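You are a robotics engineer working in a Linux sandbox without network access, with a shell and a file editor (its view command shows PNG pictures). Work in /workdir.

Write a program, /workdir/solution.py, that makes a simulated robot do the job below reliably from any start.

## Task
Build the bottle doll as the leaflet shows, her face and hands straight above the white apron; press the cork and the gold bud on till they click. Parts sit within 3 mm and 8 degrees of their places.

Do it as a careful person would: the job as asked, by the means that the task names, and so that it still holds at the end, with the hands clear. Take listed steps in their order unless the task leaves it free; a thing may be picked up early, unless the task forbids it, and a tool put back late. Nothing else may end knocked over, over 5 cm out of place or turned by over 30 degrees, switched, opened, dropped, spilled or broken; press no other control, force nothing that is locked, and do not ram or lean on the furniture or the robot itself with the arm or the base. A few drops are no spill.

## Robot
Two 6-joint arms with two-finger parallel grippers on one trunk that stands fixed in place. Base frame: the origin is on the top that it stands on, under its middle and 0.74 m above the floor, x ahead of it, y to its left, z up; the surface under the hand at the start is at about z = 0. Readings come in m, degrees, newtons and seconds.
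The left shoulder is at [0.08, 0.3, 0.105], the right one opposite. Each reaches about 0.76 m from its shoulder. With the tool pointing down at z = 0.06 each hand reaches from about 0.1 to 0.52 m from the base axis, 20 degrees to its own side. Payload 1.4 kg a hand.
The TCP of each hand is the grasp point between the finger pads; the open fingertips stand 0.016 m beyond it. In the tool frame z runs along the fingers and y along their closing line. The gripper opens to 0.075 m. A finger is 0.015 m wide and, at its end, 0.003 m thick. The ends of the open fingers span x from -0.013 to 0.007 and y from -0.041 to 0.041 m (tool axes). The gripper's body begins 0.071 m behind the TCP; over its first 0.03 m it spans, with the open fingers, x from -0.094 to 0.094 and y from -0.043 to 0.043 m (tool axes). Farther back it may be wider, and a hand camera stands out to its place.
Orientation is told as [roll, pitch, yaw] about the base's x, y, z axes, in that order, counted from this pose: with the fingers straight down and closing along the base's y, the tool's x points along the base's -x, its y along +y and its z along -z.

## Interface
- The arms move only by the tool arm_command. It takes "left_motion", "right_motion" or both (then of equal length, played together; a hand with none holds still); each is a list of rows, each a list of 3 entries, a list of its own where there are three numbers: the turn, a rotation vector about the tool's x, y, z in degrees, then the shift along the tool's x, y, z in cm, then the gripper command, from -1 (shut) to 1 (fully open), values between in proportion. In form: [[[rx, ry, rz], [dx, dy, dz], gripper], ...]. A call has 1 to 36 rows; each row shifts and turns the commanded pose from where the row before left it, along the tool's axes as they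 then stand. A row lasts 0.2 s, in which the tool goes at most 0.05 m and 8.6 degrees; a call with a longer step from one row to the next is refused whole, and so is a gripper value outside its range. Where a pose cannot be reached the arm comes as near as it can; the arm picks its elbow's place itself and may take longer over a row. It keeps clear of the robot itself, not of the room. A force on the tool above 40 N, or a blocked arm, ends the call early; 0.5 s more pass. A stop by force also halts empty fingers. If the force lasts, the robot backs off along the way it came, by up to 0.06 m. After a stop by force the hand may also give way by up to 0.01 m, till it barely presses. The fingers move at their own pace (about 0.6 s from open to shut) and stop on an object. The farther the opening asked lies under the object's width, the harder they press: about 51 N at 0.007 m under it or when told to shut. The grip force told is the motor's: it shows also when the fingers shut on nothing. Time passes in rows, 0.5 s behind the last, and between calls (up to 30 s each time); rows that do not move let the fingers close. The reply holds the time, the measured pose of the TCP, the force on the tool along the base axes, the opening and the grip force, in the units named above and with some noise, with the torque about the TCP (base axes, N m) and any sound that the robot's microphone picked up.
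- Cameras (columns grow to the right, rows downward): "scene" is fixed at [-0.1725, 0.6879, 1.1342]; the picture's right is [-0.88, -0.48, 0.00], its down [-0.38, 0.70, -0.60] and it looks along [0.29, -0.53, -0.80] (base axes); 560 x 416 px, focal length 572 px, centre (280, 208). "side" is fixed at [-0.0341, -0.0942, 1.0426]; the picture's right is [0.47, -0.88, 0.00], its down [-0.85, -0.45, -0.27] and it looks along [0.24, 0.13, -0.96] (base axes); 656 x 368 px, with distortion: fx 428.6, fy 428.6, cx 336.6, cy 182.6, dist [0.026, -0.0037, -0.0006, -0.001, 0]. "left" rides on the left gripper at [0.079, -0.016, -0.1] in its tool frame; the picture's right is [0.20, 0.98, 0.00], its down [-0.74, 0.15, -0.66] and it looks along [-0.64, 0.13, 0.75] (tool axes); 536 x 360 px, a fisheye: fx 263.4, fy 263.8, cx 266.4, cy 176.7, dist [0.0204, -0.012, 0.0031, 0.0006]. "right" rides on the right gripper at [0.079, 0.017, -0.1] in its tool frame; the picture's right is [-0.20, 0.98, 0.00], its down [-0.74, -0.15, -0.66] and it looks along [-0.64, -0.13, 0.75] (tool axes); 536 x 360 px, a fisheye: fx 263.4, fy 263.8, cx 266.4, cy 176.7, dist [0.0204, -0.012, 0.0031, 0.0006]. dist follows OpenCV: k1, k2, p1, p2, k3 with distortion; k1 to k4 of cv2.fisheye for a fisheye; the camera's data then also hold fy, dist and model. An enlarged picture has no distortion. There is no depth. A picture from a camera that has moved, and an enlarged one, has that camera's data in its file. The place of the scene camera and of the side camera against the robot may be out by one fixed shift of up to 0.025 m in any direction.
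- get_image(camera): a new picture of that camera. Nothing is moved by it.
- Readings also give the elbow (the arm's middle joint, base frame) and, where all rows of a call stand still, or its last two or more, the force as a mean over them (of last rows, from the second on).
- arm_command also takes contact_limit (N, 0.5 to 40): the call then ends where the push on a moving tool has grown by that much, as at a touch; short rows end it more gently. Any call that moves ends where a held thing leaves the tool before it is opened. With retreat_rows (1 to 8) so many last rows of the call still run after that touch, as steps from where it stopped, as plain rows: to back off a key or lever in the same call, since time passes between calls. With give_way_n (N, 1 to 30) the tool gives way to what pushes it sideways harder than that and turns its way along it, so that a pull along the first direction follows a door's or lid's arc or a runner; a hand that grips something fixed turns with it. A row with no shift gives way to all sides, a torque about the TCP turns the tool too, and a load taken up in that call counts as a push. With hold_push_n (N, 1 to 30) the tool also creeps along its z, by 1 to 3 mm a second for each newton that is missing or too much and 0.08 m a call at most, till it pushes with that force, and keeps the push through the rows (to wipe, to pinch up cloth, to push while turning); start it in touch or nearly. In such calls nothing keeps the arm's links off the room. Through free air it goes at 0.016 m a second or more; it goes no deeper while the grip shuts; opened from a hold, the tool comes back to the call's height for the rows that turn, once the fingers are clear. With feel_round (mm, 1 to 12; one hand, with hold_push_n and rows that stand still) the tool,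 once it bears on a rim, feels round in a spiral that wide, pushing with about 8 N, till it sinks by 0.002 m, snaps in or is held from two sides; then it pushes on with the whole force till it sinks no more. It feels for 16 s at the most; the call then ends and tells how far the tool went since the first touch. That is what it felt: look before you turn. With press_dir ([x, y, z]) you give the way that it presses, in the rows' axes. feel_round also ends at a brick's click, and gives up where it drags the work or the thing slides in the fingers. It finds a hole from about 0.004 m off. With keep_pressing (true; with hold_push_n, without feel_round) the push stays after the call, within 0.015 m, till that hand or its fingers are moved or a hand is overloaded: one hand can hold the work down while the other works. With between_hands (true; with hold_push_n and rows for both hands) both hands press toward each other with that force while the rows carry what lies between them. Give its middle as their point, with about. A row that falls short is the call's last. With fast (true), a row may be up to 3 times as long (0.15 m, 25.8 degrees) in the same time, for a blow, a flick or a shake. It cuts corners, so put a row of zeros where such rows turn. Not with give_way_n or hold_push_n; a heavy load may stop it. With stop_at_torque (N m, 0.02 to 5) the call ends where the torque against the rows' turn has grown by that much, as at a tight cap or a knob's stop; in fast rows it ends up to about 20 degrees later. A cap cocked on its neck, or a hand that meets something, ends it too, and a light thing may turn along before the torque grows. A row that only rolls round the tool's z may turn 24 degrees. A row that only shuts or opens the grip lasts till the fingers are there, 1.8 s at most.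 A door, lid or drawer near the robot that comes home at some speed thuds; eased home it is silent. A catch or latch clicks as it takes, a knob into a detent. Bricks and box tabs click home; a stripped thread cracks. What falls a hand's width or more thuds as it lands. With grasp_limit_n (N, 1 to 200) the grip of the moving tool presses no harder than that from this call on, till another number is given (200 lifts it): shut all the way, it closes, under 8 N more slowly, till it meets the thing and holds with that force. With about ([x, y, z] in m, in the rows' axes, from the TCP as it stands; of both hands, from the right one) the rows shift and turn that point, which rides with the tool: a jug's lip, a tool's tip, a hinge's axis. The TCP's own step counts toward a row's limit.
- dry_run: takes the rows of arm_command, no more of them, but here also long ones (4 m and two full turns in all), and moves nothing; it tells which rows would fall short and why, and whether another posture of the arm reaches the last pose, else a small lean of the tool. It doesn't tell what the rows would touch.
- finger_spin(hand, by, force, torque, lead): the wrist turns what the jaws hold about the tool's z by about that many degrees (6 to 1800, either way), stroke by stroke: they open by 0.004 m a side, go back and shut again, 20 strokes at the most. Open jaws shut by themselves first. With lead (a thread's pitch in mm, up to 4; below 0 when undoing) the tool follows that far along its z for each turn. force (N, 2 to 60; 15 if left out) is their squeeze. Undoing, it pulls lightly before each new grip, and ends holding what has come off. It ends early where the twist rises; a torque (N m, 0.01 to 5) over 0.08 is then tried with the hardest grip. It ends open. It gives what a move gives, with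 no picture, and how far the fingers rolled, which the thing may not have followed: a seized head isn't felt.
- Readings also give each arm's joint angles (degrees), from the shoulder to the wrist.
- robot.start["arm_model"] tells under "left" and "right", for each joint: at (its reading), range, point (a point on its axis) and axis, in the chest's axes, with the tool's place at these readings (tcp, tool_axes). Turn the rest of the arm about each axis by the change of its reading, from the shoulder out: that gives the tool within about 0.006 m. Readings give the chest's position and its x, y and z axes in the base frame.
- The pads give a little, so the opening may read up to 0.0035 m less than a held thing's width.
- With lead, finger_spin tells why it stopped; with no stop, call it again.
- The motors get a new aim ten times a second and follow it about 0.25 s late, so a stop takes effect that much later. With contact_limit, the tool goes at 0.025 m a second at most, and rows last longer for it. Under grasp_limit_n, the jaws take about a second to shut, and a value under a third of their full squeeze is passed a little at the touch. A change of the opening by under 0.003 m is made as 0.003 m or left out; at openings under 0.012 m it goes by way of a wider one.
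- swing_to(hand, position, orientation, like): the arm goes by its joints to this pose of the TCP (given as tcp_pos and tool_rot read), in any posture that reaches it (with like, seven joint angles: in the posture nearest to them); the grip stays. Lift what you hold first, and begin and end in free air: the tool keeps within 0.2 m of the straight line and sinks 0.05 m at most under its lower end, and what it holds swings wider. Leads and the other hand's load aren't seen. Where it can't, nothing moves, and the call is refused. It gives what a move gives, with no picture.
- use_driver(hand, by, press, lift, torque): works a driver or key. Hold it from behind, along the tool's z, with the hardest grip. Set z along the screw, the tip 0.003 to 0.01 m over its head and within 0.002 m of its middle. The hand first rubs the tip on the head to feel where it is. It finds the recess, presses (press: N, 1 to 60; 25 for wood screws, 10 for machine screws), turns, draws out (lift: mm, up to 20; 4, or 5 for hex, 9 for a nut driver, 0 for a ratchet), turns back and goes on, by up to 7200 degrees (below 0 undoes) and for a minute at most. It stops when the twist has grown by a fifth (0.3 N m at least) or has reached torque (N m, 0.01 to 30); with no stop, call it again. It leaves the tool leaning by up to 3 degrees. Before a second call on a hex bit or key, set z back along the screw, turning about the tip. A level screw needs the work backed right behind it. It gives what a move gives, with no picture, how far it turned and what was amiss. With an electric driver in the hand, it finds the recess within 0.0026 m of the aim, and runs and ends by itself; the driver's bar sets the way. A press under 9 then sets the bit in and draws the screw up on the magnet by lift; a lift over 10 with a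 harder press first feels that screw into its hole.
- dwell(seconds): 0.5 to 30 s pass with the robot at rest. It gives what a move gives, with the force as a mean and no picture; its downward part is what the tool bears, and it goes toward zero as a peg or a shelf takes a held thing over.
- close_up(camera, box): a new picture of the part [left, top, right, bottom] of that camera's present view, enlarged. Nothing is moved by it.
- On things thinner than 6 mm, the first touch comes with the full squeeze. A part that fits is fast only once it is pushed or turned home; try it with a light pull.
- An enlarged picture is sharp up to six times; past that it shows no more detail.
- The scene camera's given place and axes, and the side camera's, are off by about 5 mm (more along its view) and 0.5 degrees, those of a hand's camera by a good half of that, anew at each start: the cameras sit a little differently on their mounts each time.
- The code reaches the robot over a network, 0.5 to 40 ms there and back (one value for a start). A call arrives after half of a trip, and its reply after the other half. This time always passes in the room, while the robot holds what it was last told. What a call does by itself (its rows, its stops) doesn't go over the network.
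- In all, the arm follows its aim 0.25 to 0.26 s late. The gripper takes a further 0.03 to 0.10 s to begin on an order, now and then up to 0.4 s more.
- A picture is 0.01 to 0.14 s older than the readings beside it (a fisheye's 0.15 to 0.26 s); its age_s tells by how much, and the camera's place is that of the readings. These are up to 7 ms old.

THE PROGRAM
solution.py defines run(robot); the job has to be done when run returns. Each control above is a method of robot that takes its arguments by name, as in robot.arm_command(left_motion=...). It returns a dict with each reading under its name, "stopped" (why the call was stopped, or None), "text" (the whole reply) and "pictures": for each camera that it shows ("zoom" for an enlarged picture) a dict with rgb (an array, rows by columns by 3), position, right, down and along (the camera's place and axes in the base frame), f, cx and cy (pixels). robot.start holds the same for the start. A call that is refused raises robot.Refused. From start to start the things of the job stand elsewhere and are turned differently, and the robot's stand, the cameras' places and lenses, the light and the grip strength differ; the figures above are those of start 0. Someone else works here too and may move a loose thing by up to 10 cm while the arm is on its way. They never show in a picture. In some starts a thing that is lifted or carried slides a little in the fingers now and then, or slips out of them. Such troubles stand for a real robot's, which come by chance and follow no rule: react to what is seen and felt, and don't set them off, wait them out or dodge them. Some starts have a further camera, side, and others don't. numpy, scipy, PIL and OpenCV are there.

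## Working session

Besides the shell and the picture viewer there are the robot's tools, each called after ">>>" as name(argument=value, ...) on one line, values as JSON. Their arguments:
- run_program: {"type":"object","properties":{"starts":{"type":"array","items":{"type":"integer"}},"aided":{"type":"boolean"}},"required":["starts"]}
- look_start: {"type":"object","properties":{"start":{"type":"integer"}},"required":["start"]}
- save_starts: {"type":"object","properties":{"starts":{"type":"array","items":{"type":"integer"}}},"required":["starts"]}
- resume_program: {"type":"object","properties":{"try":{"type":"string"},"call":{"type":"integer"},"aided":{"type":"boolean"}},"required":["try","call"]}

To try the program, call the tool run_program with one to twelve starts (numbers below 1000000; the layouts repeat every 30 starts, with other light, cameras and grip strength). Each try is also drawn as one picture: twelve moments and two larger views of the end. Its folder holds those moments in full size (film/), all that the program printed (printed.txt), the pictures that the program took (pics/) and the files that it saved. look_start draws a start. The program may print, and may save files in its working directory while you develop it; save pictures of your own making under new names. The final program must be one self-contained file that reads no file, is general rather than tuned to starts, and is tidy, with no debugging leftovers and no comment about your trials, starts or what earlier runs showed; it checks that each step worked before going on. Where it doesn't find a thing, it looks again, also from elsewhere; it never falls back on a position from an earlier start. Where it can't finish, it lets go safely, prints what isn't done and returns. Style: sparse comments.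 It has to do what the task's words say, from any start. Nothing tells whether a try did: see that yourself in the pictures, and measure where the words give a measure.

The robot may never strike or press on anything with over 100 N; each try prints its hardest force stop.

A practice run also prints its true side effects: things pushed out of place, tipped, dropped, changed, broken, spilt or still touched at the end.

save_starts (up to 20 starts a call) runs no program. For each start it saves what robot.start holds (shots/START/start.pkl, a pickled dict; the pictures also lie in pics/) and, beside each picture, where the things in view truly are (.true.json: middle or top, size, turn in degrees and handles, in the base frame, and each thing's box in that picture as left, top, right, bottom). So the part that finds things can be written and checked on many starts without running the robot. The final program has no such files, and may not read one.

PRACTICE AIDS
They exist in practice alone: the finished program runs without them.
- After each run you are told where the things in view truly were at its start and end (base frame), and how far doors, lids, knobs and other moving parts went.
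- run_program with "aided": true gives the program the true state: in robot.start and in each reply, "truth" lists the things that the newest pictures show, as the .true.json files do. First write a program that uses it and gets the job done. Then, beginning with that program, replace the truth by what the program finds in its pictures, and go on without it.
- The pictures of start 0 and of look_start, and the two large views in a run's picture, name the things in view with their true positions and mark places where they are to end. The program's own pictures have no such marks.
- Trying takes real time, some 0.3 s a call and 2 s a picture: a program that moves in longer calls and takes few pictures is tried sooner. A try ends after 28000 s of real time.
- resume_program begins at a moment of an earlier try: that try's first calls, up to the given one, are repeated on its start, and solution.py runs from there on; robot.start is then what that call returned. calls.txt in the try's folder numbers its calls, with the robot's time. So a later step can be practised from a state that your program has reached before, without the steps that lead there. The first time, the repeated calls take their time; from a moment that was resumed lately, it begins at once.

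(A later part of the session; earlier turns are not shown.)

```bash
cd /workdir && f(){ grep -v "found\|plan\|gap \|DONE" runs/014_start$1/notes.txt | awk -F'[][ ]' -v a=$2 '$2>=a' | cut -c1-${W:-165} | head -$3; }; echo == 60; f 60 225 22; echo == 76; f 76 340 16; echo == 75; f 75 560 22; echo == 84; f 84 590 16
```

```text
== 60
[228 374s c88] sits necklace [0.3 0.2 0.1 0. ] off[ 2.6 -1.6 -0.4] tilt 0.1/0 | off[ 2.7 -1.1 -0.2] tilt 0.2/0 dyaw -0.1
[240 392s c92] grasp cork left open 28 off[ 0.3  2.3 -1.4] tilt 0.9/0 miss [ 0.2  0.6 -1. ] lag [-1.7 -0.9  2.3] lean 22
[244 397s c93] held cork [-3.   0.  -1.   0.2  0.8  0.1] off[1.9 1.3 0.4] tilt 2.1/0
[260 416s c96] aligned cork watched True [ -0.5  -0.  145. ] lag [-0.1 -1.   0.1] off[ 4.  -1.8 -1. ] tilt 0.2/2 | off[ 3.  -1.  -0.1] tilt 0.2/0 dyaw -0.3
[262 418s c97] SETBACK the cork sticks
[280 439s c100] aligned cork watched True [  0.4  -0.4 145. ] lag [-2.2 -1.6  1.8] off[ 3.7 -2.  -0.9] tilt 0.2/2 | off[ 3.6 -1.  -0.1] tilt 0.2/0 dyaw -0.4
[300 464s c101] seated cork [2.1 3.  4.9 0. ] False | off[ 2.6 -1.  -0.1] tilt 0.2/1 dyaw 0.6
[311 477s c104] sits cork [1.3 4.6 4.7 0. ] off[-1.1 -1.6 -0.5] tilt 6.1/9 | off[ 7.6 -2.8 -2. ] tilt 1.5/7 dyaw -0.7
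[316 488s c106] SETBACK the cork isn't as it was
[353 564s c127] SETBACK the cork isn't as it was
[358 576s c130] SETBACK the cork isn't as it was
[366 591s c132] grasp cork right open 14 off[ 2.1 -1.5 -0.9] tilt 84.3/87 miss [0.  0.4 0.1] lag [-1.8 -0.  -0.3] lean 39
[370 596s c132] held cork [-0.2 -0.2 -1.6  0.2  0.5 -0.2] off[ 2.5 -1.3  1. ] tilt 81.5/83
[372 600s c134] SETBACK the bottle isn't where it was
[435 775s c200]   reply: None [('right hand out of reach, approached as far as the arm can', "row 2 (row 2: the arm would meet the robot's body; short by 0.004 m and
[435 775s c200] SETBACK the right arm stopped: right hand out of reach, approached as far as the arm can
[437 777s c200]   reply: None [('right hand out of reach, approached as far as the arm can', "row 1 (row 1: the arm would meet the robot's body; short by 0.007 m and
[437 777s c200] SETBACK the right arm stopped: right hand out of reach, approached as far as the arm can
[439 779s c200]   reply: None [('right hand out of reach, approached as far as the arm can', "row 1 (row 1: the arm would meet the robot's body; short by 0.008 m and
[439 779s c200] SETBACK the right arm stopped: right hand out of reach, approached as far as the arm can
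[441 781s c200]   reply: None [('right hand out of reach, approached as far as the arm can', "row 1 (row 1: the arm would meet the robot's body; short by 0.009 m and
[441 781s c200] SETBACK the right arm stopped: right hand out of reach, approached as far as the arm can
== 76
[346 577s c144] SETBACK the head sticks
[358 591s c147] aligned head watched True [ -0.1   0.2 241.8] lag [-1.5 -1.   5.6] off[ 0.5  1.2 -1.3] tilt 0.4/1 dyaw 0.7 | off[ 3.7  1.4 -0.1] tilt 0.0/0 dyaw -1.4
[373 614s c147] seated head [ 0.2  0.3  0.5 -0. ] False | off[ 2.7  0.4 -0.1] tilt 0.0/1 dyaw -1.4
[385 630s c150] sits head [ 0.4  0.7  0.2 -0.5] off[ 1.5  1.1 -0.4] tilt 0.2/1 dyaw 0.5 | off[ 3.1  1.9 -0.1] tilt 0.1/0 dyaw -1.1
[395 647s c152] grasp pad right open 50 off[ 0.8 -0.5 -4.1] tilt 50.7/45 miss [-0.4  1.2 -1. ] lag [-6.2 -0.3 -5. ] lean 8
[399 652s c153] held pad [-0.4  1.5 -3.7  4.9  0.6 -6.7] off[ 0.7  0.7 -4.2] tilt 51.0/46
[414 672s c157] aligned pad watched True [ -0.    0.9 241.5] lag [-1.6 -0.9  6. ] off[ 6.3  5.2 -1.6] tilt 0.3/4 | off[ 2.7  2.2 -0.1] tilt 0.1/0 dyaw -0.8
[418 678s c157] SETBACK the pad sticks
[433 698s c161] aligned pad watched True [  0.3   0.1 241. ] lag [-1.9 -0.9  6.1] off[ 3.8  3.7 -1.1] tilt 0.4/1 | off[ 3.1  1.9 -0.1] tilt 0.3/0 dyaw -0.4
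[436 702s c161] SETBACK the pad sticks
[455 728s c165] aligned pad watched True [ -0.   -0.1 241.4] lag [-0.3 -1.   0.9] off[ 2.5  1.1 -0.7] tilt 0.8/0 | off[ 1.9  2.7 -0. ] tilt 0.4/0 dyaw -0.8
[466 744s c165] SETBACK the pad sticks
[485 774s c169] aligned pad watched True [  1.3  -1.9 241.9] lag [ 0.4 -0.3  2.2] off[ 3.1  0.9 -1.2] tilt 0.7/2 | off[ 1.6  2.8 -0.1] tilt 0.3/0 dyaw -0.6
[497 791s c169] SETBACK the pad sticks
[513 812s c173] aligned pad watched True [  0.   -0.3 241.1] lag [-0.7 -1.2  6.9] off[3. 1. 0.] tilt 0.6/1 | off[ 1.2  2.9 -0. ] tilt 0.3/0 dyaw -2.3
[524 828s c173] SETBACK the pad sticks
== 75
[573 867s c182] sits bud [0.4 2.9 8.8 0. ] off[-1.3 -1.5  0.9] tilt 9.0/1 | off[0.3 1.  0.1] tilt 0.3/0 dyaw 0.8
[583 888s c187] grasp bud left open 39 off[-2.2  0.9  0.9] tilt 10.0/1 miss [-0.1  0.2  0.1] lag [0.3 1.9 4.3] lean 47
[587 893s c188] SETBACK a move was refused: row 1 steps farther than a row can; nothing moved
[591 898s c188]   reply: None [('left hand out of reach, approached as far as the arm can', 'row 3 (row 3: joint 4 at its end (1 is at the shoulder); short by 0.004 
[591 898s c188] SETBACK the left arm stopped: left hand out of reach, approached as far as the arm can
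[594 900s c190] sits bud [5.1 1.  2.6 0. ] off[ 0.1  0.7 -1. ] tilt 2.6/3 | off[ 1.1 -0.1  0.1] tilt 0.3/0 dyaw 0.6
[606 920s c193] grasp bud left open 39 off[-0.8  0.9 -0.5] tilt 7.3/3 miss [-0.4 -0.4 -0.1] lag [ 0.6 -0.1 -1.2] lean 45
[612 927s c194] seated bud [7.4 3.6 1.8 0. ] False | off[1.2 0.1 0.1] tilt 0.3/0 dyaw 0.6
[617 933s c194]   reply: None [('left hand out of reach, approached as far as the arm can', 'row 3 (row 3: joint 4 at its end (1 is at the shoulder); short by 0.005 
[617 933s c194] SETBACK the left arm stopped: left hand out of reach, approached as far as the arm can
[620 936s c196] sits bud [5.6 1.7 3.5 0. ] off[ 0.7  0.4 -0.2] tilt 3.8/3 | off[1.2 0.1 0.1] tilt 0.3/0 dyaw 0.6
[628 953s c201] grasp bud left open 39 off[-1.8  1.4  0.6] tilt 9.7/3 miss [ 0.8  0.1 -0. ] lag [0.5 0.9 0.1] lean 47
[650 980s c202] seated bud [7.6 1.  2.4 0. ] False | off[1.2 0.1 0.1] tilt 0.4/0 dyaw 0.6
[659 992s c203] sits bud [2.  2.3 5.7 0. ] off[-1.3 -0.5  0.2] tilt 6.1/2 | off[ 1.5 -0.4  0.1] tilt 0.5/0 dyaw 0.2
[666 1006s c207] grasp bud left open 39 off[-2.2  0.4  0.5] tilt 8.0/2 miss [-0.4  0.1  0.2] lag [-0.4  0.3 -0.1] lean 45
[688 1034s c208] seated bud [0.6 2.  2.7 0. ] False | off[ 4.8 -2.9  0. ] tilt 0.5/0 dyaw 0.2
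[697 1045s c210] sits bud [1.5 2.2 6.5 0. ] off[-0.3 -0.1  0.2] tilt 6.9/2 | off[ 2.8 -1.2  0. ] tilt 0.6/0 dyaw -0.1
[706 1061s c214] grasp bud left open 39 off[-2.3  1.1  0.5] tilt 9.6/2 miss [-0.2 -0.3 -0. ] lag [ 0.5  0.2 -1.2] lean 47
[728 1088s c214] seated bud [4.5 2.1 3.4 0. ] False | off[ 2.6 -1.2  0. ] tilt 0.5/0 dyaw -0.2
[737 1100s c217] sits bud [2.4 2.1 5.1 0. ] off[0.6 0.7 0. ] tilt 5.7/3 | off[ 2.8 -1.3  0. ] tilt 0.7/0 dyaw 0.2
[746 1120s c225] grasp bud left open 39 off[-0.4  0.1  0.1] tilt 3.6/3 miss [-0.2  0.4 -0.2] lag [-0.   0.8 -0.2] lean 39
[760 1139s c225]   reply: stopped in row 4 (left hand): the arm was blocked; the commanded pose is now the measured one [('stopped in row 4 (left hand)', 'the arm wa
== 84
[590 864s c162] aligned small pot watched True [  0.1   0.3 242. ] lag [1.7 0.  0.9] off[ 0.2  0.2 -0.8] tilt 0.9/1 | off[ 0.4  2.  -0.1] tilt 0.3/0 dyaw 0.5
[599 875s c162] seated small pot [ 1.9  2.2  0.7 -0. ] False | off[ 0.4  2.  -0.1] tilt 0.3/0 dyaw 0.5
[610 888s c165] sits small pot [ 0.6  0.7  0.5 -0. ] off[ 0.1  0.5 -0.4] tilt 0.5/1 | off[ 1.   2.2 -0.1] tilt 0.3/0 dyaw 0.8
[618 905s c169] grasp bud right open 39 off[-4.9  1.7  2.3] tilt 7.3/0 miss [-0.2 -0.  -0.3] lag [-0.1 -0.7 -2.7] lean 45
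[622 909s c170] held bud [-1.4 -0.1  1.4  0.   4.2 -0.2] off[-3.2  1.2  0.8] tilt 3.1/0
[639 930s c173] aligned bud watched True [ -0.2   2.1 241.6] lag [ 0.9  0.5 -0.3] off[ 0.8  0.3 -0.2] tilt 0.4/3 | off[ 0.9  2.1 -0.1] tilt 0.3/0 dyaw 0.5
[647 940s c173]   reply: None [('heard', 'snap')]
[648 941s c173] seated bud [ 1.7  0.5  1.9 -0. ] True | off[ 0.9  2.1 -0.1] tilt 0.3/0 dyaw 0.5
[661 956s c177] sits bud [ 0.4  2.2  1.5 -0. ] off[0.5 0.9 0.1] tilt 1.4/0 | off[ 0.4  2.1 -0.1] tilt 0.2/0 dyaw 0.0
[668 974s c183] grasp bud left open 39 off[-1.9  2.7  0.7] tilt 10.3/0 miss [0.3 0.2 0.6] lag [-0.4 -0.1  0.5] lean 48
[682 991s c183]   reply: stopped in row 4 (left hand): the arm was blocked; the commanded pose is now the measured one [('stopped in row 4 (left hand)', 'the arm was
[682 991s c183] SETBACK the left arm stopped: stopped in row 4 (left hand): the arm was blocked; the commanded pose is now the measured one
[685 998s c184]   reply: None [('heard', 'pop')]
[695 1010s c184] SETBACK the bud isn't as it was
[704 1022s c187] grasp bud left open 39 off[-10.3   0.6   5.9] tilt 14.0/101 miss [ 0.6 -0.5  0.3] lag [ 2.2 -0.6  2.2] lean 51
[708 1027s c187] held bud [  2.   -0.8  -0.2  -3.5 -16.7   2.6] off[-10.4   0.9   5.3] tilt 30.5/103
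```

```bash
cd /workdir && for a in "73 349 356" "73 369 376" "73 388 402" "76 414 418" "76 455 466" "63 414 419" "63 431 436"; do set -- $a; echo "== $a"; awk -F'[][ ]' -v a=$2 -v b=$3 '$2>=a && $2<=b' runs/014_start$1/fine.txt | grep "lower\|aligned" | cut -c1-150; done
```

```text
== 73 349 356
[353 552s c118] aligned pad watched True [  0.7   0.2 241.7] lag [-2.1  0.6 -0.9] off[ 4.4  2.7 -0.5] tilt 1.3/1 | off[ 2.4 -0.2 -0.1] tilt 0.2/0 dyaw
[354 552s c118] lower 238.7 0.8 [0.  0.2] lag [-1.7  0.4 -1.6] [0.3, 1.4, 0.1]
[355 554s c118] lower 235.7 3.4 [-0.3 -0.1] lag [-1.9  0.4 -4.8] [-0.2, 0.2, 1.0]
== 73 369 376
[373 576s c122] aligned pad watched True [ -0.5   0.2 241.9] lag [-2.2 -0.  -1.6] off[ 5.1 -0.3 -0.2] tilt 0.8/0 | off[ 2.5  0.1 -0.1] tilt 0.2/0 dyaw
[374 577s c122] lower 239.0 0.5 [0.3 1.3] lag [-1.9  0.4 -2.1] [-0.4, 0.9, 0.6]
[375 579s c122] lower 236.0 3.0 [-0.6  1.8] lag [-2.9  0.9 -4.9] [0.3, 0.8, 2.0]
== 73 388 402
[394 606s c125] aligned pad watched True [  0.6  -0.5 241.7] lag [-1.8  1.  -0.6] off[ 1.2  2.7 -1.4] tilt 0.8/2 | off[ 2.5 -0.3 -0.1] tilt 0.1/0 dyaw
[395 607s c125] lower 238.7 1.3 [-1.  -0.3] lag [-2.3  0.1 -1.8] [0.7, -0.5, 0.5]
[396 608s c125] lower 235.7 0.8 [-1.6 -0.9] lag [-3.2 -1.3 -2.4] [1.0, 0.8, 1.6]
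[397 609s c125] lower 232.7 -1.7 [-0.5  0.1] lag [-3.7 -1.5 -0.6] [1.0, 1.4, 1.7]
[398 610s c126] lower 229.7 0.8 [-0.1  0.5] lag [-3.3 -1.8 -1.3] [0.8, 0.4, 1.1]
[399 612s c126] lower 219.7 0.5 [0.6 0.3] lag [-3.4 -1.  -1.8] [1.6, 0.7, 1.0]
[400 614s c126] lower 209.7 -1.1 [0.3 0.6] lag [-2.9 -0.9 -0.7] [1.8, 1.9, 0.9]
[401 616s c126] lower 199.7 1.6 [0.1 0.4] lag [-2.9 -0.6 -2.1] [1.6, 1.3, 0.1]
[402 618s c126] lower 189.7 -1.4 [ 0.2 -0.6] lag [-2.3 -0.9 -0.6] [4.8, 2.7, 2.5]
== 76 414 418
[414 672s c157] aligned pad watched True [ -0.    0.9 241.5] lag [-1.6 -0.9  6. ] off[ 6.3  5.2 -1.6] tilt 0.3/4 | off[ 2.7  2.2 -0.1] tilt 0.1/0 dyaw
[415 673s c157] lower 238.4 1.5 [-1.1  1.1] lag [-2.3 -0.8  4.6] [1.1, 0.1, 0.7]
[416 674s c157] lower 235.4 2.2 [0.  0.3] lag [-2.3 -0.5  2.4] [0.4, -0.2, 1.9]
[417 675s c157] lower 232.4 5.1 [-1.2 -1. ] lag [-3.2 -1.7 -2.6] [0.4, 0.4, 2.3]
[418 678s c157] lower 222.4 14.4 [-4.5 -4.2] lag [ -7.1  -5.9 -16.6] [-0.5, -0.1, 3.4]
== 76 455 466
[455 728s c165] aligned pad watched True [ -0.   -0.1 241.4] lag [-0.3 -1.   0.9] off[ 2.5  1.1 -0.7] tilt 0.8/0 | off[ 1.9  2.7 -0. ] tilt 0.4/0 dyaw
[456 729s c165] lower 238.3 -3.3 [-0.4 -0.1] lag [-0.7 -1.2  4.1] [-0.2, 2.3, 1.0]
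[457 730s c165] lower 235.3 -1.3 [-0.2  0.2] lag [-0.5 -1.6  5.3] [0.4, 1.2, 1.4]
[458 731s c165] lower 232.3 -0.6 [-0.3 -0.2] lag [-0.9 -1.8  5.8] [0.5, 1.8, 1.4]
[459 732s c165] lower 222.3 1.7 [-0.3  0.5] lag [-1.3 -1.3  4.1] [0.4, 1.7, 0.2]
[460 734s c165] lower 212.3 -1.4 [-0.6  0.7] lag [-1.  -1.7  5.5] [0.8, 2.2, 1.4]
[461 736s c165] lower 202.3 0.2 [0.2 0.6] lag [-1.  -1.1  5.2] [1.1, 1.0, 0.8]
[462 738s c165] lower 192.3 -0.0 [0.3 0.7] lag [-0.8 -0.4  5.1] [-0.5, -3.8, -2.7]
[463 740s c165] lower 182.3 1.6 [-0.1  0.3] lag [-1.4  0.1  3.5] [0.0, 1.6, 1.4]
[464 741s c165] lower 178.3 1.6 [-0.1  0.5] lag [-1.3  0.4  1.8] [0.7, 0.5, 0.7]
[465 743s c165] lower 174.3 2.1 [-1.   0.7] lag [-2.5  0.8 -0.3] [0.0, 0.0, 1.3]
[466 744s c165] lower 171.3 4.0 [-1.5  0.7] lag [-4.2  1.  -4.2] [-0.8, 0.5, 3.6]
== 63 414 419
[416 636s c126] aligned pad watched True [  0.7   0.4 240.7] lag [-1.   2.4  1.7] off[ 2.6  2.3 -1.5] tilt 0.6/1 | off[-0.2  0.9 -0.2] tilt 0.1/0 dyaw
[417 637s c126] lower 237.7 0.6 [-1.5 -0.1] lag [-1.3  0.9  1.1] [0.6, 1.2, 1.6]
[418 638s c126] lower 234.7 3.5 [-1.8 -0.1] lag [-2.1 -0.5 -2.3] [1.7, 0.8, 2.4]
[419 640s c126] lower 231.7 6.2 [-2.  -0.6] lag [-3.6 -1.4 -8.4] [0.1, 0.0, 2.8]
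== 63 431 436
[433 656s c130] aligned pad watched True [ -0.   -0.4 242.3] lag [-0.4  0.3  1.9] off[ 0.4  3.2 -0.9] tilt 0.3/1 | off[ 0.4  0.4 -0.2] tilt 0.1/0 dyaw
[434 657s c130] lower 239.3 -0.5 [0.5 0.2] lag [-0.2  0.7  2.3] [-0.5, -0.2, -0.7]
[435 658s c130] lower 236.3 2.2 [-0.6 -0.1] lag [-0.6  0.4  0.1] [0.9, -0.1, 2.4]
[436 660s c130] lower 233.3 5.0 [-0.3  0.3] lag [ 0.1 -0.2 -4.7] [1.0, -0.2, 3.2]
```

```bash
cd /workdir && for a in "73 340 353" "73 364 373" "63 408 416"; do set -- $a; echo "== $a"; awk -F'[][ ]' -v a=$2 -v b=$3 '$2>=a && $2<=b' runs/014_start$1/fine.txt | grep "see" | cut -c1-130; done
```

```text
== 73 340 353
[340 535s c116]    see p93 l bottle sc 0.54 n 209 pt 0.83 su 0.7 d 1.2 0.3 off[ 2.4 -0.2 -0.1] tilt 0.3/0 dyaw -0.7
[343 542s c117]    see p94 r pad sc 0.65 n 158 pt 0.90 su 0.8 d 1.7 0.1 off[ 3.8  2.5 -0.4] tilt 1.4/1
[343 542s c117]    see p94 r cork sc 0.77 n 139 pt 0.89 su 1.2 d 0.6 0.3 off[ 1.1 -0.2  0.2] tilt 1.3/1
[343 542s c117]    see p94 r head sc 0.49 n 128 pt 0.87 su 1.4 d 2.5 0.9 off[ 1.  -0.5 -0.3] tilt 0.8/1 dyaw 0.5
[344 542s c117]    see p95 l pad sc 0.66 n 40 pt 0.89 su 1.3 d 0.9 1.4 off[ 4.5  2.7 -0.6] tilt 1.5/1
[344 542s c117]    see p95 l cork sc 0.64 n 126 pt 0.82 su 1.2 d 0.4 0.1 off[ 1.1 -0.1  0.1] tilt 1.2/1
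[344 542s c117]    see p95 l head sc 0.56 n 110 pt 0.91 su 1.0 d 0.7 0.7 off[ 1.  -0.4 -0.2] tilt 0.9/1 dyaw 0.5
[346 545s c118]    see p96 r pad sc 0.63 n 158 pt 0.90 su 0.6 d 1.0 0.2 off[ 4.2  3.1 -1.3] tilt 1.1/1
[346 545s c118]    see p96 r cork sc 0.75 n 135 pt 0.87 su 1.3 d 0.7 0.2 off[ 1.1 -0.1  0.1] tilt 1.2/1
[346 545s c118]    see p96 r head sc 0.48 n 121 pt 0.85 su 1.7 d 1.5 0.7 off[ 0.9 -0.5 -0.2] tilt 0.8/1 dyaw 0.4
[347 545s c118]    see p97 l pad sc 0.65 n 39 pt 0.88 su 1.5 d 0.3 2.3 off[ 4.2  3.1 -1. ] tilt 1.1/1
[347 545s c118]    see p97 l cork sc 0.65 n 126 pt 0.82 su 1.6 d 0.3 0.1 off[ 1.1 -0.1  0.1] tilt 1.1/1
[347 545s c118]    see p97 l head sc 0.56 n 109 pt 0.89 su 1.0 d 0.8 0.4 off[ 0.9 -0.5 -0.2] tilt 0.8/1 dyaw 0.3
== 73 364 373
[364 567s c121]    see p100 l pad sc 0.24 n 45 pt 0.43 su 1.0 d 0.3 0.1 off[ 5.7  0.2 -1.4] tilt 1.1/1
[364 567s c121]    see p100 l cork sc 0.64 n 121 pt 0.85 su 2.1 d 1.2 0.6 off[1.5 0.2 0.1] tilt 1.0/1
[364 567s c121]    see p100 l head sc 0.47 n 116 pt 0.82 su 0.9 d 1.1 0.5 off[ 1.3 -0.1 -0.2] tilt 0.7/1 dyaw -0.2
[366 570s c121]    see p101 r pad sc 0.61 n 158 pt 0.89 su 0.6 d 0.6 0.5 off[ 5.1  0.3 -0.9] tilt 1.0/1
[366 570s c121]    see p101 r cork sc 0.81 n 134 pt 0.88 su 0.7 d 0.3 0.2 off[1.5 0.3 0.1] tilt 0.9/1
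[366 570s c122]    see p101 r head sc 0.45 n 147 pt 0.84 su 1.5 d 2.0 0.4 off[ 1.1 -0.1 -0.2] tilt 0.7/1 dyaw -0.2
[367 570s c122]    see p102 l pad sc 0.42 n 75 pt 0.63 su 1.5 d 0.6 0.9 off[ 4.8  0.3 -0.7] tilt 1.2/1
[367 570s c122]    see p102 l cork sc 0.62 n 122 pt 0.84 su 2.6 d 0.9 0.4 off[1.5 0.2 0.1] tilt 0.9/1
[367 570s c122]    see p102 l head sc 0.48 n 112 pt 0.83 su 0.9 d 0.8 0.5 off[ 1.3 -0.2 -0.2] tilt 0.7/1 dyaw -0.2
== 63 408 416
[409 630s c126]    see p110 r pad sc 0.51 n 180 pt 0.80 su 0.9 d 1.0 0.6 off[ 2.6  2.5 -0.8] tilt 0.5/1
[409 630s c126]    see p110 r cork sc 0.71 n 130 pt 0.88 su 2.2 d 0.5 0.4 off[-0.8 -0.3  0.1] tilt 0.4/1
[409 630s c126]    see p110 r head sc 0.41 n 126 pt 0.89 su 1.3 d 1.4 0.4 off[-1.2 -0.3 -0.3] tilt 0.5/1 dyaw 0.3
[410 630s c126]    see p111 l pad sc 0.64 n 46 pt 0.90 su 1.3 d 0.5 2.0 off[ 2.4  2.4 -1. ] tilt 0.3/1
[410 630s c126]    see p111 l cork sc 0.62 n 125 pt 0.81 su 2.1 d 1.1 0.2 off[-0.8 -0.3  0. ] tilt 0.4/1
[410 630s c126]    see p111 l head sc 0.56 n 107 pt 0.90 su 1.1 d 0.9 0.4 off[-1.2 -0.3 -0.3] tilt 0.5/1 dyaw 0.2
```

```bash
cd /workdir && wc -l src/* && ls dev runs | head -80
```

```text
   227 src/a_geom.py
   295 src/b_shape.py
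   145 src/c_parts.py
   139 src/d_fit.py
   151 src/e_belief.py
   231 src/f_scene.py
   182 src/g_arm.py
   259 src/h_plan.py
   265 src/i_find.py
   543 src/j_job.py
  2437 total
dev:
bid.py
bid.sh
boxfit.py
build.py
campose.py
colours.py
cover.py
debug.py
e1.py
e2.py
e3.py
e4.py
ed.py
errmodel.py
exp.py
fake.py
fitfingers.py
fitfingers2.py
fitpar.py
fitpar2.py
fk.sh
initviews.py
kin0.py
lib.py
lib0.py
log0.py
models.py
n.sh
par.json
show.py
showp.py
trace.py
tsurvey.py
views.pkl
x1.py
x2.py

runs:
003_start0
004_start10
005_start10
005_start12
006_start10
006_start24
006_start8
007_start14
007_start2
007_start27
008_start1
008_start13
008_start16
008_start19
008_start2
008_start20
008_start24
008_start27
008_start3
008_start6
008_start7
008_start8
010_start12
010_start29
011_start14
012_start12
012_start29
013_start12
013_start14
013_start29
014_start60
014_start61
014_start62
014_start63
014_start68
014_start70
014_start71
014_start73
014_start75
014_start76
014_start78
```

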